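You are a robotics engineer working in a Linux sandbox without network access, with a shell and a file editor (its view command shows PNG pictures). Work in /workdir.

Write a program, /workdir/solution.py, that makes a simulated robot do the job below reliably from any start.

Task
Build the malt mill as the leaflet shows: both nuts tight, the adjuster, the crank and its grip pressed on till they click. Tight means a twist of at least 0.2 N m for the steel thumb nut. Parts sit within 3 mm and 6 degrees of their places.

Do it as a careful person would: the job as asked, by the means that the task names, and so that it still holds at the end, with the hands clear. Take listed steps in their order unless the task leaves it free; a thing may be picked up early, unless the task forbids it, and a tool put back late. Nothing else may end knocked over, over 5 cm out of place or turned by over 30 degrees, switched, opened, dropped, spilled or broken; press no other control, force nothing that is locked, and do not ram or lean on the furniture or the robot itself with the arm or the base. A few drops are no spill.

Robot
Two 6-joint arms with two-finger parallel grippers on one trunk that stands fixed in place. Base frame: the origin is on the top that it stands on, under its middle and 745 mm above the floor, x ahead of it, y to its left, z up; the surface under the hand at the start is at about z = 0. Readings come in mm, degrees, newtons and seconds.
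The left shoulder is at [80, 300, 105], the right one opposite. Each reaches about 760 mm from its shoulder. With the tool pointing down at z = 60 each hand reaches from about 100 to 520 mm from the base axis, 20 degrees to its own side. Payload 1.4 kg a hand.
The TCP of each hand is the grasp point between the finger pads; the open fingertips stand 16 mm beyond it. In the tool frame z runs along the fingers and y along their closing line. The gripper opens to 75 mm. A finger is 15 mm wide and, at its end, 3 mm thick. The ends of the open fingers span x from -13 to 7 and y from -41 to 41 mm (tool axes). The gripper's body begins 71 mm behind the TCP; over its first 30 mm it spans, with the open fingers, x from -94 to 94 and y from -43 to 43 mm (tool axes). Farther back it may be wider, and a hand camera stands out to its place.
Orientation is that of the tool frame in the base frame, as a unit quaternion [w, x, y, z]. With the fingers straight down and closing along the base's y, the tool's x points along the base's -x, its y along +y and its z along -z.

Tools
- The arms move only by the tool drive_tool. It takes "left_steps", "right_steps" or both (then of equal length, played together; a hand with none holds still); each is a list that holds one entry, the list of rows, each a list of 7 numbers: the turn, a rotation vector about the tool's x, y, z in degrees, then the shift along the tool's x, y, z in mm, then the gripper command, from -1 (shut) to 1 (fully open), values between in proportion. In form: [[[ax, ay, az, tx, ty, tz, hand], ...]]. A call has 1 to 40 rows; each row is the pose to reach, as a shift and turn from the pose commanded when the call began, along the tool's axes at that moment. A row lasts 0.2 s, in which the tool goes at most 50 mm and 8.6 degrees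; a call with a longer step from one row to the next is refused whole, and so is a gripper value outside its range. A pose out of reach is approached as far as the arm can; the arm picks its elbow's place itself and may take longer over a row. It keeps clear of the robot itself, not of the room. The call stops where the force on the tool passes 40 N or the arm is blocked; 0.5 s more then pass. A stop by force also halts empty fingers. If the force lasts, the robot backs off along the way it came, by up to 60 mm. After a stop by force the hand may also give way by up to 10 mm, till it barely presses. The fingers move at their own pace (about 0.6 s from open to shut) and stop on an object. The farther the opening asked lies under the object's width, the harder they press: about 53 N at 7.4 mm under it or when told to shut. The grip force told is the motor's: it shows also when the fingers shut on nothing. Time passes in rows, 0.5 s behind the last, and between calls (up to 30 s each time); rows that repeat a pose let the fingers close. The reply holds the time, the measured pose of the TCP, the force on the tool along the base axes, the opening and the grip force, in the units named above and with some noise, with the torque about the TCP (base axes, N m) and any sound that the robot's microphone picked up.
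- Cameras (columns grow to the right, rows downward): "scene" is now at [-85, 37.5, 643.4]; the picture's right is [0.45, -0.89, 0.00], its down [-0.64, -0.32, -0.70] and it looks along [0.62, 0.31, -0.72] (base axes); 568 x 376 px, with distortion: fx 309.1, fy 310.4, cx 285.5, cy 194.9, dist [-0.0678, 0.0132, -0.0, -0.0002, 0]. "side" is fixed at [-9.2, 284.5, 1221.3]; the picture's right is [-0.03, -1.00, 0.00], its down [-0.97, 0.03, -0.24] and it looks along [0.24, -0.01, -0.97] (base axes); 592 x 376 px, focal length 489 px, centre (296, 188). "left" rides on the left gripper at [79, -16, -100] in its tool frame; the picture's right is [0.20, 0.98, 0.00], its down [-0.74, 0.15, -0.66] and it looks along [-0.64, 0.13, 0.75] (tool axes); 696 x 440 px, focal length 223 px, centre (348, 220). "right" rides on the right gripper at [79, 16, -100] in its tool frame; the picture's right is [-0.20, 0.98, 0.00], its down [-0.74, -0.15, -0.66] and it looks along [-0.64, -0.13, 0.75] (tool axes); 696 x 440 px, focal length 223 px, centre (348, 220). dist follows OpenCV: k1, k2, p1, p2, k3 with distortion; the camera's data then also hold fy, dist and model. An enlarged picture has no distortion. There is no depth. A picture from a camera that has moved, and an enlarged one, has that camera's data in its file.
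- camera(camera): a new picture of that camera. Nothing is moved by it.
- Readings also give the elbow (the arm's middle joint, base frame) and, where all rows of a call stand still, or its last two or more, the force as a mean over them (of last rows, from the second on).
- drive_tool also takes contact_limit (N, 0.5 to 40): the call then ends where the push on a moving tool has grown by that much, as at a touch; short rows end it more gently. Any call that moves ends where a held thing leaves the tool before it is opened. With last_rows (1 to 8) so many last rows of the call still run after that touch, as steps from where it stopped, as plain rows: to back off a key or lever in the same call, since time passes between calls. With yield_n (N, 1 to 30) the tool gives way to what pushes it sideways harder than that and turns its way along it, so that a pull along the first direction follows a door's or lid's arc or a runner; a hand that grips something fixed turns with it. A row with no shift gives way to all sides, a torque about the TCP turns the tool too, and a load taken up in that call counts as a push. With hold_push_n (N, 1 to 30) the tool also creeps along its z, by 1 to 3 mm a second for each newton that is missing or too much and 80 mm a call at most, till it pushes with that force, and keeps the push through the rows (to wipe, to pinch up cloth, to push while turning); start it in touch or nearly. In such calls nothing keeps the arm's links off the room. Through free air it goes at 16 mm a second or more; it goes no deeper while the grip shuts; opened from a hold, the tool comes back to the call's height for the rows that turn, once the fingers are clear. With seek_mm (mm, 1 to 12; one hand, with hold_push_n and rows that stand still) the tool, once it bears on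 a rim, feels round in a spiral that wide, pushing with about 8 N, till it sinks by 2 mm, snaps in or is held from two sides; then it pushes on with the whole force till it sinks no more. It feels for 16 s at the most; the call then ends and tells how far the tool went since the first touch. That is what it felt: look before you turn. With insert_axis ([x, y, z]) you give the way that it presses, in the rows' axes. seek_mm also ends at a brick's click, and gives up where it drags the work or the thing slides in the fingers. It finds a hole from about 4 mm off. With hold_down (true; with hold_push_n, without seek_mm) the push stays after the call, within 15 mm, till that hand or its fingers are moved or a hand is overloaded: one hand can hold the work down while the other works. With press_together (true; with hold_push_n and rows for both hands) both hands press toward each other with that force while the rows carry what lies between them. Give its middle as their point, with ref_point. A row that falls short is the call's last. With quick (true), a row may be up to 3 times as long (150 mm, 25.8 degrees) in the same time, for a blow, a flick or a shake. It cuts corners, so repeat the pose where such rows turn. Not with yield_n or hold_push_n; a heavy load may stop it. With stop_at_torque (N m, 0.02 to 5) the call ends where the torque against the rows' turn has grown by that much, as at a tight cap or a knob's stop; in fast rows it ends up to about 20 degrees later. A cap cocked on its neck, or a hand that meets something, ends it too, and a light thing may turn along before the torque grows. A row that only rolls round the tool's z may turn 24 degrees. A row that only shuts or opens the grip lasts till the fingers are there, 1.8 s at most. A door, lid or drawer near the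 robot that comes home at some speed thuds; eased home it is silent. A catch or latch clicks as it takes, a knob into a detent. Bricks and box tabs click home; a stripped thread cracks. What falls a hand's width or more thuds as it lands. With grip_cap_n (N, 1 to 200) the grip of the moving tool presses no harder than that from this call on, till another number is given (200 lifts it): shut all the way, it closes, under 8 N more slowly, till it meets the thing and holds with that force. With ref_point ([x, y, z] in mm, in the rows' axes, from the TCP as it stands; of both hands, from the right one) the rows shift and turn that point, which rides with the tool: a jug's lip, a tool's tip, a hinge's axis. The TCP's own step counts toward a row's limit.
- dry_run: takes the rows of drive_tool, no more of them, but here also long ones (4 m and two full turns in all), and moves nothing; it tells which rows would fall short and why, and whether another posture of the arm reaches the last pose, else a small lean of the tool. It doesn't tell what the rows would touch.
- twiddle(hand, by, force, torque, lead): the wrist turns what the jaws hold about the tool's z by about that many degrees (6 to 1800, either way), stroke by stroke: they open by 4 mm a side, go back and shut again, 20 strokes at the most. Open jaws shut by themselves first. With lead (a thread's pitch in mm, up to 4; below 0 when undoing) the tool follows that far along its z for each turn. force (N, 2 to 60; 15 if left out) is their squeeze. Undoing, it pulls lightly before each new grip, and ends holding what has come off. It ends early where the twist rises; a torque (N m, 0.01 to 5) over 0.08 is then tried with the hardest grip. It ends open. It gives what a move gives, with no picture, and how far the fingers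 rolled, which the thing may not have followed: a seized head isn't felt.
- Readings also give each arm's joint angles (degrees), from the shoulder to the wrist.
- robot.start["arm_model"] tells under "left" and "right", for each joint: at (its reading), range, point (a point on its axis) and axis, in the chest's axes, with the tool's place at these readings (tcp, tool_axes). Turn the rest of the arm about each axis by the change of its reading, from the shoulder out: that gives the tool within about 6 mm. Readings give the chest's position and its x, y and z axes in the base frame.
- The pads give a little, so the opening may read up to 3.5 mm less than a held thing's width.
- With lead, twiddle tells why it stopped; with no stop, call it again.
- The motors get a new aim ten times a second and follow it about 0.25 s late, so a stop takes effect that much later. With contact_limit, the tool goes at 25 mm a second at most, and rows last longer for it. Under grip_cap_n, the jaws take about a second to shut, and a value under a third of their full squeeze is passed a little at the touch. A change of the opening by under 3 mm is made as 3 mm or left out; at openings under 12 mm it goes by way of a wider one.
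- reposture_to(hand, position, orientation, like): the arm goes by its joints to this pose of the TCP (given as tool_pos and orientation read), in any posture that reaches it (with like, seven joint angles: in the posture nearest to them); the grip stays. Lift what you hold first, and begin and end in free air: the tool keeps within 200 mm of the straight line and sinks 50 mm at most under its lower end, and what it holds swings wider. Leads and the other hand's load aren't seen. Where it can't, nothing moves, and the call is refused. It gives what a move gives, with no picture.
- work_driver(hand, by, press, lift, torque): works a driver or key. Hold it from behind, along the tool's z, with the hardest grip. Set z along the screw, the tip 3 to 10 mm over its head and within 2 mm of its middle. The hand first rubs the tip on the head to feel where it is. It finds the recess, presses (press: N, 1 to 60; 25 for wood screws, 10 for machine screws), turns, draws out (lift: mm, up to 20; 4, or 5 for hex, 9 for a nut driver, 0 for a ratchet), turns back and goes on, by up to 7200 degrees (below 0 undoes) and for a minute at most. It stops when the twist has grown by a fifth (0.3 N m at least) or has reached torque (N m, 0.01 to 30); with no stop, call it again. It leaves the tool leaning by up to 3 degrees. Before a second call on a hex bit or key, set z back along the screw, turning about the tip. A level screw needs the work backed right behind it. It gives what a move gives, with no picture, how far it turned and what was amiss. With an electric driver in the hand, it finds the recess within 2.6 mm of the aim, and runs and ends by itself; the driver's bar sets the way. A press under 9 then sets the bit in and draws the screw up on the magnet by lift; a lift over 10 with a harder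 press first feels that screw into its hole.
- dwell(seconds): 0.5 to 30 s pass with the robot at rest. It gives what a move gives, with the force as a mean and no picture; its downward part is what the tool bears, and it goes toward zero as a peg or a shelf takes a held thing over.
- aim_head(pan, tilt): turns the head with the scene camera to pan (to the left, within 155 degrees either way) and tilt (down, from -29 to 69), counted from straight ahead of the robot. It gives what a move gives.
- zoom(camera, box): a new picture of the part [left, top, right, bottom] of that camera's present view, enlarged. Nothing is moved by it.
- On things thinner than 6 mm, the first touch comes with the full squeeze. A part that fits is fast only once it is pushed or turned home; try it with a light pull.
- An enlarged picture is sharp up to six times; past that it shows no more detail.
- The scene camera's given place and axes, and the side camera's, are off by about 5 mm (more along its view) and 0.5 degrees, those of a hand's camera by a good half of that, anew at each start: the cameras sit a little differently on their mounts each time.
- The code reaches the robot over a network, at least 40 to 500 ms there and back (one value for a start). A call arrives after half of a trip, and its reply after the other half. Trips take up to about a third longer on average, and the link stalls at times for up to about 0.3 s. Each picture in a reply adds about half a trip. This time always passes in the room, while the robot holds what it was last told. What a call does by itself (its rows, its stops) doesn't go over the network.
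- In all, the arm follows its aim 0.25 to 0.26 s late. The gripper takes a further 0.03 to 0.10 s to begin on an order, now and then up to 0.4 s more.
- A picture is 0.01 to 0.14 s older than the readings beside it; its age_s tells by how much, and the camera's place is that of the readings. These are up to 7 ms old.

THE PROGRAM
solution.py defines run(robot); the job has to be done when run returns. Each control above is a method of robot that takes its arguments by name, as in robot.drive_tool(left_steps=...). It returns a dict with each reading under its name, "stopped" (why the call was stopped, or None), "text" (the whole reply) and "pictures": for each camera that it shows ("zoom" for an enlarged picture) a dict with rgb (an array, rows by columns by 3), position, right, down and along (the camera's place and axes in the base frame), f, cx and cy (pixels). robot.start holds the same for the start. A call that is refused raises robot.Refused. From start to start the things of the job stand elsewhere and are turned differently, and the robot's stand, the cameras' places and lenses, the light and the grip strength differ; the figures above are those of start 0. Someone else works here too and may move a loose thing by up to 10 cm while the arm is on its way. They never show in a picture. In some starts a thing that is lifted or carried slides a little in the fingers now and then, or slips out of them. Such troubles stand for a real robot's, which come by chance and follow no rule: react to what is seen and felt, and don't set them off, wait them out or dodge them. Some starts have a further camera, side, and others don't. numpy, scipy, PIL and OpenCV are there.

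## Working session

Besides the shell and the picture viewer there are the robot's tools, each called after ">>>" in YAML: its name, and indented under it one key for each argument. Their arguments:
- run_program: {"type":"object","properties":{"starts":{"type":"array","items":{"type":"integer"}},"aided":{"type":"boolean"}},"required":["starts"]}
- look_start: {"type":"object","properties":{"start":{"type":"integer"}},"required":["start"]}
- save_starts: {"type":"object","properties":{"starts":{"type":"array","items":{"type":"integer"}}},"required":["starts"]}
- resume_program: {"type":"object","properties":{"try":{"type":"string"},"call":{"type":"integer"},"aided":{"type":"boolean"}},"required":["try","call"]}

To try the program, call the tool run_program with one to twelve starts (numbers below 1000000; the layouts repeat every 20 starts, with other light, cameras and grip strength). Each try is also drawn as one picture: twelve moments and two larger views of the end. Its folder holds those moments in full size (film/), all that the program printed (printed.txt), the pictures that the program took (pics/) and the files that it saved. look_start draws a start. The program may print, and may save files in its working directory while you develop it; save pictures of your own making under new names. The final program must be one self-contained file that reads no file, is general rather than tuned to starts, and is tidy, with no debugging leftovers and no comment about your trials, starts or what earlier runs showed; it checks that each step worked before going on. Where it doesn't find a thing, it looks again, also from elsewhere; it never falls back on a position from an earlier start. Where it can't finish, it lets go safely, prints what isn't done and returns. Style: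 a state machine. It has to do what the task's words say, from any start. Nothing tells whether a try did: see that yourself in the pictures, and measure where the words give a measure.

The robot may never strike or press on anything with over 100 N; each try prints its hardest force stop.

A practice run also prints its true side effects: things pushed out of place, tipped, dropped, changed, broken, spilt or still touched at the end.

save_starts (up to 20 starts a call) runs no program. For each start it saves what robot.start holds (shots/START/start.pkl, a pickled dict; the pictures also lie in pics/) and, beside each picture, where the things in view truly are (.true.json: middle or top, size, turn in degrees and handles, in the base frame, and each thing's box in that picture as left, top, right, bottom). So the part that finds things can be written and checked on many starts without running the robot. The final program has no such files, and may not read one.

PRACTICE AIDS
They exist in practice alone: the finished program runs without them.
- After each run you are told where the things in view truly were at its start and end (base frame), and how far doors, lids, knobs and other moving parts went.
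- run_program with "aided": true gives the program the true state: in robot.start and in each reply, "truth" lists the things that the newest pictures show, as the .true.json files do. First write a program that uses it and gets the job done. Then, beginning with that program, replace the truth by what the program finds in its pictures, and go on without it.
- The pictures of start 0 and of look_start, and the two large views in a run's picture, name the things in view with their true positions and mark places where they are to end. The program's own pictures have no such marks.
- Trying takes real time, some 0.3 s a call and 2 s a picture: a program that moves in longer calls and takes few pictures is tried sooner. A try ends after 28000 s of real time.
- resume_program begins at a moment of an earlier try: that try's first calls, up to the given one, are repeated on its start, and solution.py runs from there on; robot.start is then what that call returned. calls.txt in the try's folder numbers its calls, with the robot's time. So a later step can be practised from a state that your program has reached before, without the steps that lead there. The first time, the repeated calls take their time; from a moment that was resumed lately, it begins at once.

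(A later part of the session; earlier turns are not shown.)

```bash
cd /workdir; cat src/a_*.py src/b_*.py src/c_*.py src/d_*.py
```

```text
"""Builds the malt mill as its leaflet shows, with the left arm and the camera on its hand.

Lengths are in mm, angles in degrees and forces in N. Poses are 4x4 matrices; the table's top is z = 0.
"""
import copy
import itertools
from dataclasses import dataclass, field, replace
from enum import Enum, auto
from functools import cache, cached_property

import cv2
import numpy as np
from scipy import fft, ndimage
from scipy.optimize import least_squares
from scipy.sparse.csgraph import dijkstra
from scipy.spatial.transform import Rotation

UP = np.array([0.0, 0.0, 1.0])


class Trouble(Exception):
    """A move that cannot be planned, or that did not go as planned."""


# ---------------------------------------------------------------- poses

def pose(rotation=np.eye(3), position=(0, 0, 0)):
    rotation, position = np.asarray(rotation, float), np.asarray(position, float)
    out = np.zeros(np.broadcast_shapes(rotation.shape[:-2], position.shape[:-1]) + (4, 4))
    out[..., :3, :3], out[..., :3, 3], out[..., 3, 3] = rotation, position, 1
    return out


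def shift(position):
    return pose(position=position)


def turn(axis, degrees):
    """A turn about the x, y or z axis (0, 1 or 2)."""
    angle = np.radians(degrees)
    i, j = (axis + 1) % 3, (axis + 2) % 3
    out = np.zeros(np.shape(angle) + (4, 4))
    out[..., axis, axis] = out[..., 3, 3] = 1
    out[..., i, i] = out[..., j, j] = np.cos(angle)
    out[..., j, i] = np.sin(angle)
    out[..., i, j] = -out[..., j, i]
    return out


def inverse(frame):
    back = np.swapaxes(frame[..., :3, :3], -1, -2)
    return pose(back, -(back @ frame[..., :3, 3:])[..., 0])


def apply(frame, points):
    points = np.asarray(points, float)
    if points.ndim == 1:
        return frame[..., :3, :3] @ points + frame[..., :3, 3]
    return points @ np.swapaxes(frame[..., :3, :3], -1, -2) + frame[..., None, :3, 3]


def from_twist(twist):
    """The pose given by a rotation vector and a shift."""
    return pose(Rotation.from_rotvec(twist[:3], degrees=True).as_matrix(), twist[3:])


def to_twist(frame):
    return np.r_[Rotation.from_matrix(frame[:3, :3]).as_rotvec(degrees=True), frame[:3, 3]]


def length(vectors):
    return np.linalg.norm(vectors, axis=-1)


def unit(vectors):
    return vectors / np.maximum(length(vectors), 1e-9)[..., None]


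def angle_between(a, b):
    return np.degrees(np.arccos(np.clip(np.sum(unit(a) * unit(b), -1), -1, 1)))


def heading(vector):
    return np.degrees(np.arctan2(vector[..., 1], vector[..., 0]))


def wrap(degrees):
    return (degrees + 180) % 360 - 180


def swing(frame, axis):
    """The frame turned about its origin by the least angle that lays its z along the axis."""
    normal = np.cross(frame[:3, 2], axis)
    if length(normal) < 1e-9:
        normal = frame[:3, 0]
    rotation = Rotation.from_rotvec(unit(normal) * angle_between(frame[:3, 2], axis), degrees=True)
    return pose(rotation.as_matrix() @ frame[:3, :3], frame[:3, 3])


def spins(step):
    return turn(2, np.arange(0, 360, step))


def grid(*axes):
    """All combinations of the given values, one array for each axis."""
    return [values.ravel() for values in np.meshgrid(*axes, indexing="ij")]


# ---------------------------------------------------------------- the left arm's kinematics

ARM_FOOT = np.array([60.0, 300.0, 105.0])
SHOULDER_OUT, UPPER_ARM, FOREARM, WRIST_DROP = 20.0, 264.0, (245.0, 60.0), 74.0
WRIST_TO_TCP = np.array([44.0, 0.0, 166.3])
JOINT_MIN = np.array([-148.0, -88.0, 2.0, -88.0, 2.0, -118.0])
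JOINT_MAX = np.array([173.0, 118.0, 175.0, 88.0, 178.0, 118.0])
WORK_MIN = np.maximum(JOINT_MIN, [-110, -55, 22, -88, 10, -118])
WORK_MAX = np.minimum(JOINT_MAX, [105, 118, 175, 88, 170, 118])


def link_frames(joints):
    """The frames at the shoulder, elbow, forearm's end, wrist and TCP."""
    q = np.moveaxis(np.asarray(joints, float), -1, 0)
    shoulder = shift(ARM_FOOT) @ turn(2, -q[0]) @ shift([SHOULDER_OUT, 0, 0]) @ turn(1, q[1])
    elbow = shoulder @ shift([0, 0, UPPER_ARM]) @ turn(1, q[2] - 90)
    knuckle = elbow @ shift([FOREARM[0], 0, FOREARM[1]]) @ turn(1, q[3] - 90)
    wrist = knuckle @ shift([0, 0, -WRIST_DROP]) @ turn(0, q[4] - 90)
    tool = wrist @ turn(2, q[5]) @ turn(1, 180) @ shift(WRIST_TO_TCP)
    return shoulder, elbow, knuckle, wrist, tool


def forward(joints):
    return link_frames(joints)[-1]


def backward(tool):
    """The joint angles of a TCP pose, NaN beyond the arm's length."""
    wrist = apply(tool, -WRIST_TO_TCP) - ARM_FOOT
    yaw = heading(wrist)
    local = turn(2, -yaw) @ tool @ turn(1, 180)
    pitch = np.arctan2(local[..., 0, 2], local[..., 2, 2])
    out = length(wrist[..., :2]) - SHOULDER_OUT + WRIST_DROP * np.sin(pitch)
    high = wrist[..., 2] + WRIST_DROP * np.cos(pitch)
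    fore = np.hypot(*FOREARM)
    with np.errstate(invalid="ignore"):
        bend = np.arccos((out ** 2 + high ** 2 - UPPER_ARM ** 2 - fore ** 2) / (2 * UPPER_ARM * fore))
    second = np.arctan2(out, high) - np.arctan2(fore * np.sin(bend), UPPER_ARM + fore * np.cos(bend))
    third = bend + np.arctan2(FOREARM[1], FOREARM[0])
    return np.degrees(np.stack([
        -np.radians(yaw), second, third, pitch + np.pi - second - third,
        np.arccos(np.clip(local[..., 1, 2], -1, 1)), np.arctan2(local[..., 1, 0], local[..., 1, 1])], -1))


def joint_axes(joints):
    """A point on each joint's axis and its direction, and the frames of the links."""
    frames = shoulder, elbow, knuckle, wrist, tool = link_frames(joints)
    across = shoulder[..., :3, 1]
    points = [np.broadcast_to(ARM_FOOT, across.shape)] + [f[..., :3, 3] for f in (shoulder, elbow, knuckle, wrist, wrist)]
    axes = [np.broadcast_to(-UP, across.shape), across, across, across, wrist[..., :3, 0], wrist[..., :3, 2]]
    return np.stack(points, -2), np.stack(axes, -2), frames


def jacobian(joints):
    """How far the TCP goes for each degree of each joint (3 x 6)."""
    points, axes, frames = joint_axes(joints)
    return np.radians(np.cross(axes, frames[-1][:3, 3] - points)).T


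@dataclass
class Load:
    """A force on the tool, along the base axes, and the point of the tool frame where it acts."""
    force: np.ndarray = field(default_factory=lambda: np.zeros(3))
    point: np.ndarray = field(default_factory=lambda: np.zeros(3))


def joint_torques(joints, load):
    """The torques that the arm's own weight and that the load put on the joints, in N m."""
    points, axes, (shoulder, elbow, knuckle, wrist, tool) = joint_axes(joints)

    def torque(force, at):
        return np.sum(np.cross(at[..., None, :] - points, force[..., None, :]) * axes, -1) / 1000

    links = [(2, 11.8, apply(shoulder, [0, 0, UPPER_ARM / 2])), (3, 9.8, apply(elbow, [122, 0, 30])),
             (4, 4.4, apply(knuckle, [0, 0, -37])), (5, 3.9, wrist[..., :3, 3]), (6, 6.9, apply(tool, [-44, 0, -100]))]
    own = sum(torque(-weight * UP, centre) * (np.arange(6) < carriers) for carriers, weight, centre in links)
    return own, torque(load.force, tool[..., :3, 3] + (tool[..., :3, :3] @ load.point[..., None])[..., 0])


def joint_room(joints):
    """How far the joint nearest to the end of its working range is from it; negative beyond."""
    return np.nan_to_num(np.minimum(joints - WORK_MIN, WORK_MAX - joints).min(-1), nan=-99)


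def read_tool(reply):
    w, x, y, z = reply["left_orientation"]
    return pose(Rotation.from_quat([x, y, z, w]).as_matrix(), reply["left_tool_pos"])


def read_joints(reply):
    """The joint readings, sharpened with the finer reading of the TCP's place."""
    joints = np.delete(np.array(reply["left_joint angles"], float), 2)
    slope = jacobian(joints)
    miss = reply["left_tool_pos"] - forward(joints)[:3, 3]
    return joints + slope.T @ np.linalg.solve(slope @ slope.T + 4 * np.eye(3), miss)


# ---------------------------------------------------------------- where the hand and its camera truly are

CAMERA_MOUNT = pose(Rotation.from_matrix([[0.202, -0.739, -0.643], [0.979, 0.152, 0.133], [0, -0.656, 0.755]])
                    .as_matrix(), [78.7, -16.3, -100.1])
FOCAL, PICTURE = 223.1, np.array([696, 440])
BACKLASH = np.array([0.1, 0, 0, 0, 0, 0])
MOTOR_GIVE = np.degrees(1 / np.array([80, 80, 80, 10, 10, 10]))  # degrees for each N m, which the readings show

# What the readings miss, joint by joint: an offset, a give under torque, a play and an error of scale.
USUAL_ERRORS = np.array([[0, 0, 0, 0, 0, 0], [0, 0.03, 0.015, 0.28, 0.6, 0.6], [0, 0.17, 0, 0.05, 0.15, 0], [0] * 6])
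ERROR_SPREAD = np.array([[0, 2, 2, 2.5, 2, 3], [0, 0.015, 0.02, 0.08, 0.3, 0], [0, 0.1, 0, 0.1, 0.2, 0],
                         [0.3, 0.2, 0.2, 0.2, 0.3, 0.15]])
PLAY_TORQUE = np.array([0.25, 0.25, 0.25, 0.05, 0.05, 0.05])
HOME = np.array([0.0, 10, 80, 65, 90, 0])


@dataclass
class Stance:
    """What the true pose of the hand follows from: the joint readings and the torques on the joints."""
    joints: np.ndarray
    torques: np.ndarray


@dataclass
class Calibration:
    """The errors of the joints, the place of the camera on the hand and that of the arm on the table."""
    errors: np.ndarray = field(default_factory=USUAL_ERRORS.copy)
    mount: np.ndarray = field(default_factory=CAMERA_MOUNT.copy)
    foot: np.ndarray = field(default_factory=lambda: np.eye(4))

    SPREAD = np.r_[ERROR_SPREAD.ravel(), 0.3, 0.3, 0.3, 2.5, 2.5, 5, 0.7, 1, 4]

    @classmethod
    def from_deviations(cls, deviations):
        errors, mount, foot = np.split(deviations * cls.SPREAD, [24, 30])
        return cls(USUAL_ERRORS + errors.reshape(4, 6), CAMERA_MOUNT @ from_twist(mount),
                   from_twist([*foot[:2], 0, 0, 0, foot[2]]))

    def error(self, joints, torques):
        offset, give, play, scale = self.errors
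        return offset + give * torques + play * np.tanh(torques / PLAY_TORQUE) + scale * np.radians(joints - HOME)

    def joints(self, stance):
        return stance.joints + self.error(stance.joints, stance.torques)

    def tool(self, joints):
        return self.foot @ forward(joints)

    def solve(self, tool):
        return backward(inverse(self.foot) @ tool)

    def command(self, joints, load):
        """What the motors must be told so that the joints truly stand there and bear the load."""
        reading = joints - self.errors[0]
        own, outer = joint_torques(reading, load)
        return joints - self.error(reading, own + outer) - MOTOR_GIVE * outer


# ---------------------------------------------------------------- shapes

@dataclass
class Solid:
    """A box or a cylinder along z, with round holes (x, y, radius, from z, to z) along z."""
    centre: np.ndarray
    half: np.ndarray
    is_round: bool
    holes: tuple = ()

    def distance(self, points):
        """How far the points lie outside; the holes count as filled."""
        offset = np.abs(points - self.centre)
        if self.is_round:
            over = np.stack([np.hypot(offset[..., 0], offset[..., 1]), offset[..., 2]], -1) - self.half[1:]
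        else:
            over = offset - self.half
        return length(np.maximum(over, 0)) + np.minimum(over.max(-1), 0)

    def hides(self, points, eye, margin):
        """Whether the solid, grown by the margin, lies between each point and the eye."""
        start, way, half = points - self.centre, eye - points + 1e-9, self.half + margin
        ends = (np.array([-half, half])[:, None] - start) / way
        enter, leave = np.maximum(ends.min(0).max(1), 0), np.minimum(ends.max(0).min(1), 1)
        if self.is_round:
            a, b = np.sum(way[:, :2] ** 2, 1), np.sum(way[:, :2] * start[:, :2], 1)
            root = np.sqrt(np.maximum(b * b - a * (np.sum(start[:, :2] ** 2, 1) - half[0] ** 2), 0))
            enter, leave = np.maximum(enter, (-b - root) / a), np.minimum(leave, (-b + root) / a)
        hidden = enter < leave
        for x, y, radius, low, high in self.holes:
            passes = True
            for step in (enter, leave):
                at = points + way * step[:, None]
                passes &= (np.hypot(at[:, 0] - x, at[:, 1] - y) < radius - margin) & (at[:, 2] > low) & (at[:, 2] < high)
            hidden &= ~passes
        return hidden


class Shape:
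    """Solids, the edges by which a picture shows them, and flutes, of which only the direction is known."""

    def __init__(self):
        self.solids, self.lines, self.arcs, self.barrels, self.flutes = [], [], [], [], []

    def box(self, centre, size, holes=(), axes=(0, 1, 2)):
        """A box with holes (x, y, radius) through it, and edges along the given axes."""
        centre, half = np.array(centre, float), np.array(size) / 2
        self.solids.append(Solid(centre, half, False, tuple((x, y, r, -1e3, 1e3) for x, y, r in holes)))
        for axis, a, b in itertools.product(axes, (-1, 1), (-1, 1)):
            self.lines.append([centre + half * np.roll([end, a, b], axis) for end in (-1, 1)])
        self.arcs += [(x, y, centre[2] + side * half[2], r, 0, 360) for x, y, r in holes for side in (-1, 1)]
        return self

    def lathe(self, profile, at=(0, 0), bore=(), arc=(0, 360)):
        """A turned body from the (radius, z) outlines of its outside and of its bore, bottom first."""
        holes = ()
        if bore:
            holes = ((*at, min(bore)[0], bore[0][1] - 0.1, bore[-1][1] + 0.1),)
            self.arcs += [(*at, z, radius, 0, 360) for radius, z in bore]
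        self.arcs += [(*at, z, radius, *arc) for radius, z in profile]
        for (r0, z0), (r1, z1) in zip(profile, profile[1:]):
            if z1 > z0:
                half = np.array([min(r0, r1), min(r0, r1), (z1 - z0) / 2])
                self.solids.append(Solid(np.array([*at, (z0 + z1) / 2]), half, True, holes))
                if r0 == r1:
                    self.barrels.append((*at, z0, z1, r0))
        return self

    def add(self, other, offset):
        """Takes in another shape, shifted by the offset."""
        x, y, z = offset
        self.solids += [replace(solid, centre=solid.centre + offset, holes=tuple(
            np.add(hole, (x, y, 0, z, z)) for hole in solid.holes)) for solid in other.solids]
        self.lines += [np.add(line, offset) for line in other.lines]
        self.flutes += [np.add(line, offset) for line in other.flutes]
        self.arcs += [np.add(arc, (x, y, z, 0, 0, 0)) for arc in other.arcs]
        self.barrels += [np.add(barrel, (x, y, z, z, 0)) for barrel in other.barrels]
        return self

    @cached_property
    def size(self):
        return length(np.ptp(self.corners, axis=0))

    @cached_property
    def corners(self):
        """The corners of the box around the shape."""
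        ends = np.array([solid.centre + side * solid.half for solid in self.solids for side in (-1, 1)])
        return np.stack(grid(*zip(ends.min(0), ends.max(0))), 1)

    @cached_property
    def skin(self):
        """Points on the surface of the shape."""
        points = []
        for solid in self.solids:
            spots = np.stack(grid(*[np.linspace(-0.9, 0.9, 3 + int(half ** 0.7)) for half in solid.half]), 1)
            if solid.is_round:
                out = np.maximum(length(spots[:, :2]), np.abs(spots[:, 2]))
            else:
                out = np.abs(spots).max(1)
            spots = solid.centre + (spots / out[:, None].clip(0.1))[out > 0.8] * solid.half
            for x, y, radius, low, high in solid.holes:
                spots = spots[(length(spots[:, :2] - (x, y)) > radius + 1) | (spots[:, 2] < low) | (spots[:, 2] > high)]
            points.append(spots)
        return np.concatenate(points)

    def distance(self, points):
        return np.min([solid.distance(points) for solid in self.solids], 0)

    def hides(self, points, eye, margin=-0.15):
        hidden = np.zeros(len(points), bool)
        for solid in self.solids:
            hidden |= solid.hides(points, eye, margin)
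        return hidden

    def edges(self, eye, spacing, fluted=False):
        """Points along all edges and along the flanks of the barrels as seen from the eye, and their directions."""
        lines, points, ways = self.lines + self.flutes * fluted, [], []
        for x, y, low, high, radius in self.barrels:
            towards = eye[:2] - (x, y)
            if length(towards) > radius:
                for side in (-1, 1):
                    angle = np.arctan2(towards[1], towards[0]) + side * np.arccos(radius / length(towards))
                    lines.append([np.array([x + radius * np.cos(angle), y + radius * np.sin(angle), z])
                                  for z in (low, high)])
        for start, end in lines:
            count = max(int(length(end - start) / spacing), 1)
            points.append(start + np.outer((np.arange(count) + 0.5) / count, end - start))
            ways.append(np.tile(unit(end - start), (count, 1)))
        for x, y, z, radius, first, last in self.arcs:
            count = max(int(np.radians(last - first) * radius / spacing), 12)
            angle = np.radians(np.linspace(first, last, count, endpoint=False))
            points.append(np.c_[x + radius * np.cos(angle), y + radius * np.sin(angle), np.full(count, z)])
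            ways.append(np.c_[-np.sin(angle), np.cos(angle), 0 * angle])
        return np.concatenate(points), np.concatenate(ways)
```

```bash
cd /workdir; cat src/e_*.py src/f_*.py
```

```text
# ---------------------------------------------------------------- fitting shapes to pictures

def edge_field(image, faint):
    """For each pixel the way of its edge, as a complex number of twice the angle that is near 1 for a clear edge."""
    across, down = [cv2.Sobel(image, cv2.CV_32F, *order, scale=1 / 8) for order in ((1, 0), (0, 1))]
    xx, xy, yy = [cv2.transform(a * b, np.ones((1, 3))) for a, b in ((across, across), (across, down), (down, down))]
    return (xx - yy + 2j * xy) * (1 / (xx + yy + np.float32(faint) ** 2))


def doubled(normals):
    return (normals[..., 0] + 1j * normals[..., 1]) ** 2


class View:
    """A picture of the hand's camera, with the pose of the camera and the things that may hide others in it."""

    def __init__(self, picture, stance, opening=75.0):
        self.rgb, self.focal, self.stance, self.opening = picture["rgb"], picture["f"], stance, opening
        self.centre = np.array([picture["cx"], picture["cy"]]) - 0.5
        self.size = np.array(self.rgb.shape[1::-1])
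        self.smooth = cv2.GaussianBlur(self.rgb.astype(np.float32), (0, 0), 0.8)
        self.grain = max(np.median(length(np.diff(self.smooth[::4], axis=1))), 0.25)
        self.camera = self.tool = None
        self.blockers, self.fields = [], {}

    def place(self, calibration):
        self.tool = calibration.tool(calibration.joints(self.stance))
        self.camera = self.tool @ calibration.mount
        return self

    def behind(self, blockers):
        view = copy.copy(self)
        view.blockers = blockers
        return view

    def among(self, things, target):
        """The same view with those things as blockers that may stand between the camera and the target."""
        eye, middle = self.camera[:3, 3], target.middle()

        def in_the_way(thing):
            sight = np.linspace(eye, middle, 20)
            return thing.kind.shape.distance(apply(inverse(thing.frame), sight)).min() < target.kind.shape.size / 2

        return self.behind([thing for thing in things if thing is not target and in_the_way(thing)])

    def colours(self, thing):
        """The z in its own frame and the colour of each visible point of a thing."""
        shape = thing.kind.shape
        points = shape.skin[~shape.hides(shape.skin, apply(inverse(thing.frame), self.camera[:3, 3]))]
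        points = points[self.shows(apply(thing.frame, points))]
        columns, rows = np.round(self.project(apply(thing.frame, points))).astype(int).T
        return points[:, 2], self.smooth[rows, columns]

    def level_points(self, height):
        """Where the lines of sight of every fourth pixel come down to a height."""
        rows, columns = grid(*[np.arange(2, size, 4) for size in self.size[::-1]])
        ways = np.c_[(np.c_[columns, rows] - self.centre) / self.focal, np.ones(len(rows))] @ self.camera[:3, :3].T
        return self.camera[:3, 3] + ways * (height - self.camera[2, 3]) / np.minimum(ways[:, 2:], -0.05)

    def project(self, points):
        local = (points - self.camera[:3, 3]) @ self.camera[:3, :3]
        return local[..., :2] / np.maximum(local[..., 2:], 1) * self.focal + self.centre

    def mm_per_pixel(self, point):
        local = apply(inverse(self.camera), point)
        return max(local[2], 20) / self.focal

    def shows(self, points, border=3):
        """Whether the points lie in the picture and neither the gripper nor a blocker hides them."""
        pixels = self.project(points)
        seen = np.all((pixels > border) & (pixels < self.size - 1 - border), 1)
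        seen &= (points - self.camera[:3, 3]) @ self.camera[:3, 2] > 20
        to_tool = inverse(self.tool)
        seen[seen] = ~gripper_hides(apply(to_tool, points[seen]), apply(to_tool, self.camera[:3, 3]), self.opening)
        for thing in self.blockers:
            back = inverse(thing.frame)
            seen[seen] = ~thing.kind.shape.hides(apply(back, points[seen]), apply(back, self.camera[:3, 3]), 0.5)
        return seen

    def outline(self, shape, frame, spacing, fluted=False):
        """The visible edge points of a shape, their pixels, and the normals of the edges in the picture."""
        eye = apply(inverse(frame), self.camera[:3, 3])
        points, ways = shape.edges(eye, spacing, fluted)
        clear = ~shape.hides(points, eye)
        points, ways = apply(frame, points[clear]), ways[clear] @ frame[:3, :3].T
        seen = self.shows(points)
        points, ways = points[seen], ways[seen]
        pixels = self.project(points)
        along = self.project(points + 0.1 * ways) - pixels
        long_enough = length(along) > 0.025 / self.mm_per_pixel(frame[:3, 3])
        return points[long_enough], pixels[long_enough], unit(along[long_enough]) @ [[0, 1], [-1, 0]]

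    def agreement(self, shape, frames, blur):
        """How well the edges of the shape lie on the picture's in each of some like poses, and how many count."""
        middle = frames[len(frames) // 2]
        points, _, normals = self.outline(shape, middle, shape.size / 25, True)
        if len(points) < 8:
            return np.zeros(len(frames)), 0
        step = max(round(0.7 * blur / self.mm_per_pixel(points.mean(0))), 1)
        if step not in self.fields:
            small = cv2.resize(self.smooth, None, fx=1 / step, fy=1 / step, interpolation=cv2.INTER_AREA)
            self.fields[step] = np.pad(edge_field(small, 1.5 + self.grain), 1)
        edges = self.fields[step]
        pixels = (self.project(apply(frames @ inverse(middle), points)) + 0.5) / step + 1
        columns, rows = np.moveaxis(np.clip(pixels, 0, np.array(edges.shape[::-1]) - 1).astype(int), -1, 0)
        return (edges[rows, columns] * doubled(normals).conj()).real.sum(1), len(points)

    def steps(self, pixels, normals, reach):
        """Where the colour steps along each normal, and how clearly (0 to 1; 0 where it does not)."""
        offsets = np.arange(-reach - 2, reach + 3, dtype=np.float32)
        along = normals @ [[0, 1], [-1, 0]]
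        colours = 0
        for side in (-2, 0, 2):
            at = (pixels + side * along)[:, None] + offsets[:, None] * normals[:, None]
            colours = colours + cv2.remap(self.smooth, at.astype(np.float32), None, cv2.INTER_LINEAR,
                                          borderMode=cv2.BORDER_REPLICATE) / 3
        slope = length(colours[:, 2:] - colours[:, :-2]) / 2
        left, middle, right = slope[:, :-2], slope[:, 1:-1], slope[:, 2:]
        peak = (middle > left) & (middle >= right)
        where = offsets[2:-2] + np.where(peak, (right - left) / np.maximum(2 * (2 * middle - left - right), 1e-6), 0)
        return where, peak * middle ** 2 / (middle ** 2 + (3 * self.grain) ** 2)


FINGER_SIDES = np.array([[1, 0, 0, 8.5], [0, 0, 1, 18], [-0.69, 0, 0.72, 24], [0, 0, -1, 75], [-1, 0, 0, 97],
                         [0, -1, 0, 1.0], [0, 0.94, 0.34, 10.5], [0, 1, 0, 29]])


def gripper_hides(points, eye, opening):
    """Whether a finger or the gripper's body lies between the points and the eye, all in the tool frame."""
    hidden = Solid(np.array([-44, 0, -105]), np.array([54, 48, 37]), False).hides(points, eye, 0)
    for side in (-1, 1):
        start, end = [p * [1, side, 1] - [0, opening / 2, 0] for p in (points, eye)]
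        room = FINGER_SIDES[:, 3] - start @ FINGER_SIDES[:, :3].T
        rate = (end - start) @ FINGER_SIDES[:, :3].T + 1e-9
        enter = np.where(rate < 0, room / rate, 0).max(1, initial=0)
        hidden |= enter < np.where(rate > 0, room / rate, 1).min(1, initial=1)
    return hidden


def pixel_slopes(view, points, normals, pivot):
    """How far each point crosses its edge in the picture for each degree and mm of a twist about the pivot."""
    local = (points - view.camera[:3, 3]) @ view.camera[:3, :3]
    push = np.c_[normals, -np.sum(normals * local[:, :2], 1) / local[:, 2]] * view.focal / local[:, 2:]
    push = push @ view.camera[:3, :3].T
    return np.c_[np.radians(np.cross(points - pivot, push)), push]


def nudge(frame, twist):
    """The frame turned about its own origin and shifted, both along the base axes."""
    step = from_twist(twist)
    return pose(step[:3, :3] @ frame[:3, :3], frame[:3, 3] + step[:3, 3])


def offset_from(frame, origin):
    return np.r_[to_twist(frame @ inverse(origin))[:3], frame[:3, 3] - origin[:3, 3]]


@dataclass
class Fit:
    frame: np.ndarray
    support: float
    points: int
    information: np.ndarray


def refine(shape, frame, views, spread, tolerances=(2.0, 1.0, 0.5, 0.3), prior=None):
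    """Moves a shape till its edges lie on those of the pictures.

    The spread says how far it may go from the prior: six standard deviations, or their covariance.
    The support is the share of the visible edges found, beyond what chance gives.
    """
    prior = frame if prior is None else prior
    stiffness = np.linalg.inv(np.diag(np.square(spread, dtype=float)) if np.ndim(spread) == 1 else spread)
    spacing = np.clip(shape.size / 50, 1.2, 6)
    support, count, information = 0.0, 0, np.zeros((6, 6))
    for tolerance in tolerances:
        evidence = []
        for view in views:
            points, pixels, normals = view.outline(shape, frame, spacing)
            if len(points) >= 8:
                scale = view.mm_per_pixel(points.mean(0))
                width = max(tolerance / scale, 0.7)
                evidence.append((pixel_slopes(view, points, normals, frame[:3, 3]), width, scale,
                                 *view.steps(pixels, normals, int(max(2.5 * width, 5)))))
        if not evidence:
            return Fit(frame, 0.0, 0, information)
        twist, away = np.zeros(6), offset_from(frame, prior)
        for _ in range(5):
            information, pull, found, count = np.zeros((6, 6)), np.zeros(6), 0.0, 0
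            for slopes, width, scale, where, clarity in evidence:
                merit = clarity * np.exp(-0.5 * ((where - (slopes @ twist)[:, None]) / width) ** 2)
                rows, best = np.arange(len(where)), merit.argmax(1)
                noise = (max(0.4 * width, 0.15 / scale)) ** 2 * max(len(rows) / 30, 1)
                weighted = slopes.T * merit[rows, best] / noise
                information += weighted @ slopes
                pull += weighted @ where[rows, best]
                found += merit[rows, best].sum() - 0.5 * np.minimum(2.5 * width * clarity.mean(1), 1).sum()
                count += len(rows)
            twist = np.linalg.solve(information + stiffness, pull - stiffness @ away)
        frame, support = nudge(frame, twist), found / count
    return Fit(frame, support, count, information)


def best_of(shape, frames, views, blur=1.5):
    """The one of some like poses that agrees best with the pictures, and how well (up to 1)."""
    sums, counts = zip(*[view.agreement(shape, frames, blur) for view in views])
    scores = np.sum(sums, 0) / max(sum(counts), 1)
    return frames[scores.argmax()], scores.max()


def displaced(frame, reach, step, yaws=(0,)):
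    """The frame shifted sideways by all multiples of the step within the reach, and turned about the upright."""
    offsets = np.arange(-(reach // step), reach // step + 1) * step
    x, y, yaw = grid(offsets, offsets, yaws)
    return pose(turn(2, yaw)[:, :3, :3] @ frame[:3, :3], frame[:3, 3] + np.c_[x, y, 0 * x])


def tipped(frame, reach, step):
    """The frame tipped about its origin by all multiples of the step within the reach."""
    angles = np.arange(-(reach // step), reach // step + 1) * step
    x, y = grid(angles, angles)
    return pose((turn(0, x) @ turn(1, y))[:, :3, :3] @ frame[:3, :3], frame[:3, 3])


# ---------------------------------------------------------------- the things of the job

MAT_TOP, MILL_FLOOR = 12.0, 29.6
ROLLER_X, ROD_X, ROD_TOP, CRANK_ARM = 16.5, 60.0, 123.2, 100.0


@dataclass
class Band:
    """A stretch where the fingers can hold a part. It runs along z of its frame, and they close along y."""
    width: float
    low: float
    high: float
    frame: np.ndarray = field(default_factory=lambda: np.eye(4))


@dataclass(eq=False)
class Kind:
    """A sort of thing. A part's frame lies under its middle as it sits in the mill, with z up."""
    name: str
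    shape: Shape
    colour: tuple = ()
    bands: tuple = ()
    lies: tuple = ((0, 0),)  # the turns about x and y in which it can come to rest
    weight: float = 0.1
    centre: tuple = (0, 0, 8)
    is_round: bool = True
    reversible: bool = False
    stages: tuple = ((0, 0), (0, 90))  # the turns in which it may be put down on the way
    tip: tuple = ()  # the z from which on it has another colour, and that colour

    @cached_property
    def middle(self):
        return self.shape.corners.mean(0)

    def resting(self, turns):
        """The pose in which it rests with these turns, with its middle over the origin."""
        frame = turn(1, turns[1]) @ turn(0, turns[0])
        points = apply(frame, self.shape.edges(np.zeros(3), 2)[0])
        return shift([*-(points.min(0) + points.max(0))[:2] / 2, -points[:, 2].min()]) @ frame


@dataclass(eq=False)
class Thing:
    kind: Kind
    frame: np.ndarray

    @property
    def is_block(self):
        return self.kind.name == "block"

    def corners(self):
        return apply(self.frame, self.kind.shape.corners)

    def middle(self):
        return self.corners().mean(0)

    def surround(self, margin):
        """Points around the thing, a margin away."""
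        corners = self.kind.shape.corners
        return apply(self.frame, corners + margin * np.sign(corners - self.kind.middle))

    def skin(self):
        return apply(self.frame, self.kind.shape.skin)

    def overlaps(self, other):
        return self.is_near(other, 0) and any(np.quantile(a.distance(b.skin()), 0.1) < -1.5
                                              for a, b in ((self, other), (other, self))) or (
            other.kind in PARTS and length(self.middle() - other.middle()) < 12)

    def resembles(self, other):
        return (self.kind is other.kind and length(self.middle() - other.middle()) < 8
                and angle_between(self.frame[:3, 2], other.frame[:3, 2]) < 25)

    def is_near(self, other, reach):
        mine, others = self.corners(), other.corners()
        return np.all(mine.min(0) < others.max(0) + reach) and np.all(others.min(0) < mine.max(0) + reach)

    def gap(self, others):
        """How far the thing is from touching the table or any of the others; negative inside them."""
        skin = self.skin()
        return min([skin[:, 2].min()] + [other.distance(skin).min() for other in others
                                         if not other.is_block and self.is_near(other, 20)])

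    def dropped(self, others):
        """The thing lowered or raised till it rests on the table or on one of the others."""
        thing = replace(self, frame=shift(14 * UP) @ self.frame)
        for _ in range(4):
            thing.frame = shift(-np.clip(thing.gap(others), -4, 40) * UP) @ thing.frame
        return thing

    def distance(self, points):
        return self.kind.shape.distance(apply(inverse(self.frame), points))


def roller(name, top, tip):
    shape = Shape().lathe([(4, 0), (5, 1), (5, 16), (15, 16), (16, 17), (16, 91), (15, 92), (5, 92),
                           (5, top - 1), (4, top)])
    shape.flutes = list(apply(spins(40), [[16, 0, 20], [16, 0, 88]]))
    return Kind(name, shape, (122, 122, 114), (Band(32, 17, 91), Band(10, 92, top - 1)), ((0, 0), (0, 90)),
                weight=5.0, centre=(0, 0, 57), stages=((0, 90),), tip=(top - 10, tip))


def base_shape():
    shape = Shape().box((0, 0, -20), (199.6, 109.8, 14))
    shape.box((0, 0, -6.5), (155.7, 53.7, 13), [(side * ROLLER_X, 0, 8.2) for side in (-1, 1)])
    for side in (-1, 1):
        shape.lathe([(3.95, 0), (3.95, ROD_TOP - 1), (2.9, ROD_TOP)], (side * ROD_X, 0))
    return shape


def crank_shape():
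    shape = Shape().lathe([(10.6, 0), (10.6, 24)], bore=[(5.5, 0), (5.5, 18)])
    shape.box((CRANK_ARM / 2, 0, 28), (CRANK_ARM, 22, 8), axes=(0,))
    shape.lathe([(11, 24), (11, 32)], arc=(90, 270)).lathe([(11, 24), (11, 32)], (CRANK_ARM, 0), arc=(-90, 90))
    return shape.lathe([(3.4, 32), (3.4, 67), (2.6, 68)], (CRANK_ARM, 0))


def plate_shape():
    holes = [(side * x, 0, radius) for side in (-1, 1) for x, radius in ((ROLLER_X, 8.2), (ROD_X, 4.6))]
    return Shape().box((0, 0, 5), (155.7, 53.7, 9.7), holes)


def turned(profile, bore):
    return Shape().lathe(profile, bore=bore)


ANY_WAY = (0, 0), (0, 90), (0, 180)
BASE = Kind("base", base_shape(), is_round=False)
BUSH = Kind("bush", turned([(7.4, 0), (8, 0.6), (8, 9), (11, 9), (11, 15.65), (10.65, 16)], [(5.2, 0), (5.2, 15), (6.2, 16)]),
            (126, 100, 59), (Band(22, 9, 16), Band(16, 1, 9)), ((0, 0), (0, 72), (0, 180)),
            stages=((0, 0), (0, 90), (0, 105)))
LONG_ROLLER, SHORT_ROLLER = roller("long roller", 145, (75, 120, 82)), roller("short roller", 133, (175, 155, 60))
ROLLERS = LONG_ROLLER, SHORT_ROLLER
RING = Kind("ring", turned([(11.5, 0), (11.5, 8.5)], [(5.4, 0), (5.4, 8.5)]), (182, 182, 173), (Band(23, 0, 8.5),),
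            ((0, 0), (0, 40), (0, 90)), centre=(0, 0, 4.25), reversible=True)
TUBE = Kind("tube", turned([(9.9, 0), (9.9, 93)], [(5.2, 0), (5.2, 93)]), (37, 40, 37), (Band(20, 0, 93),),
            ((0, 0), (0, 90)), weight=0.3, centre=(0, 0, 46.5), reversible=True)
PLATE = Kind("end plate", plate_shape(), (188, 69, 59), (Band(54, -24, 24, shift([0, 0, 5]) @ turn(1, 90)),),
             weight=2.0, centre=(0, 0, 5), is_round=False, stages=((0, 0),))
NUT = Kind("nut", turned([(8, 0), (8, 5), (11.8, 5), (11.8, 15.6), (11.5, 16)], [(4.25, 0), (4.25, 16)]), (73, 80, 76),
           (Band(23.6, 5, 16),), ANY_WAY, weight=0.4)
ADJUSTER = Kind("adjuster", turned([(11.5, 0), (11.5, 14.8), (10.3, 16)], [(5.2, 0), (5.2, 12)]), (165, 140, 47),
                (Band(23, 0, 14.8),), ANY_WAY)
CRANK = Kind("crank", crank_shape(), (53, 82, 60),
             (Band(22, 0, 32), Band(21.2, 0, 23, turn(2, 90)), Band(6.8, 33, 67, shift([CRANK_ARM, 0, 0]) @ turn(2, 90)),
              Band(8, 12, 90, shift([0, 0, 28]) @ turn(1, 90) @ turn(2, 90))),
             ((0, 0), (90, 0), (-90, 0), (0, 15), (180, -20)), weight=0.7, centre=(42, 0, 26), is_round=False,
             stages=((0, 15), (-90, 0)), tip=(36, (120, 126, 122)))
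GRIP = Kind("grip", turned([(10.5, 0), (11.5, 1), (11.5, 40), (11.5, 57), (9.5, 60)], [(4.2, 0), (4.2, 40)]),
            (138, 109, 72), (Band(23, 1, 57),), ANY_WAY, weight=0.2, centre=(0, 0, 31))
PARTS = BUSH, LONG_ROLLER, SHORT_ROLLER, RING, TUBE, PLATE, NUT, ADJUSTER, CRANK, GRIP

STANDS, CRANK_REST = np.array([[100, 280.4, MAT_TOP], [100, 190.3, MAT_TOP]]), np.array([10, -283.5, MAT_TOP])


def bench_shape():
    """The mat, with the two roller stands, the crank's rest and the battens for the end plate."""
    shape = Shape().box((0, 0, MAT_TOP / 2), (320, 740, MAT_TOP)).box(CRANK_REST + 12 * UP, (44, 16, 24))
    for stand, side in zip(STANDS, (-1, 1)):
        shape.box(stand + 9 * UP, (34, 34, 18), [(*stand[:2], 5.5)]).box((100, 40 * side, MAT_TOP + 5), (66, 8, 10))
    return shape


BENCH = Kind("bench", bench_shape(), is_round=False)


def block(low, high, frame=np.eye(4)):
    """A box-shaped space to keep out of."""
    return Thing(Kind("block", Shape().box(np.add(low, high) / 2, np.subtract(high, low))), frame)


def surroundings(bench, parts=()):
    """The clutter beside the mat, the wall, and the leaning leaflets, set back where parts have pushed them."""
    things = [block((330, -800, 0), (400, 800, 900), bench),
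              block((-500, -800, 0), (200, -465, 45), bench), block((-500, 525, 0), (200, 800, 70), bench)]
    for y in np.arange(-733, 590, 221):
        half = block((0, y, 0), (40, y + 221, 420), bench @ shift([184, 0, 0]) @ turn(1, 30))
        pushed = -min([0] + [half.distance(part.skin()).min() for part in parts])
        things.append(replace(half, frame=shift(1.2 * pushed * bench[:3, 0]) @ half.frame))
    return things


TRUNK = [block((-95, -60, 0), (50, 60, 800)), block((-100, -430, 0), (600, -235, 500))]


CLICK_PUSH, TIGHT = 32.0, 0.45  # N and N m


@dataclass(eq=False)
class Step:
    """A part's seat in the frame of the base, and how far above the seat the part begins to fit."""
    kind: Kind
    seat: tuple
    entry: float
    push: float = 8.0  # how hard it is pressed while it is held
    drop: float = 0.0  # how far above its seat it may be let go
    lean: float = 0.0
    catches: tuple = ()  # further heights at which it may catch
    slack: float = 4.0  # how far above its seat it may stop before it is pressed or screwed
    loose_host: Kind = None  # the part that it goes onto, while that can still sway
    clicks: bool = False


LEAFLET = (
    Step(BUSH, (ROLLER_X, 0, -9), 9, drop=3),
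    Step(BUSH, (-ROLLER_X, 0, -9), 9, drop=3),
    Step(LONG_ROLLER, (ROLLER_X, 0, -9), 16),
    Step(SHORT_ROLLER, (-ROLLER_X, 0, -9), 16),
    Step(RING, (ROLLER_X, 0, 83), 53, drop=3, loose_host=LONG_ROLLER),
    Step(RING, (-ROLLER_X, 0, 83), 41, drop=3, loose_host=SHORT_ROLLER),
    Step(TUBE, (ROD_X, 0, 0), ROD_TOP),
    Step(TUBE, (-ROD_X, 0, 0), ROD_TOP),
    Step(PLATE, (0, 0, 93), 43, lean=9, catches=(31,)),
    Step(BUSH, (ROLLER_X, 0, 94), 42, drop=3, catches=(9,), loose_host=LONG_ROLLER),
    Step(BUSH, (-ROLLER_X, 0, 94), 30, drop=3, catches=(9,), loose_host=SHORT_ROLLER),
    Step(NUT, (ROD_X, 0, 103), 20.2, push=3, drop=7, slack=12),
    Step(NUT, (-ROD_X, 0, 103), 20.2, push=3, drop=7, slack=12),
    Step(ADJUSTER, (-ROLLER_X, 0, 112), 12, push=CLICK_PUSH, slack=7, clicks=True),
    Step(CRANK, (ROLLER_X, 0, 118), 18, push=3, slack=9, clicks=True),
    Step(GRIP, (ROLLER_X + CRANK_ARM, 0, 150), 36, push=CLICK_PUSH, slack=12, loose_host=CRANK, clicks=True))
```

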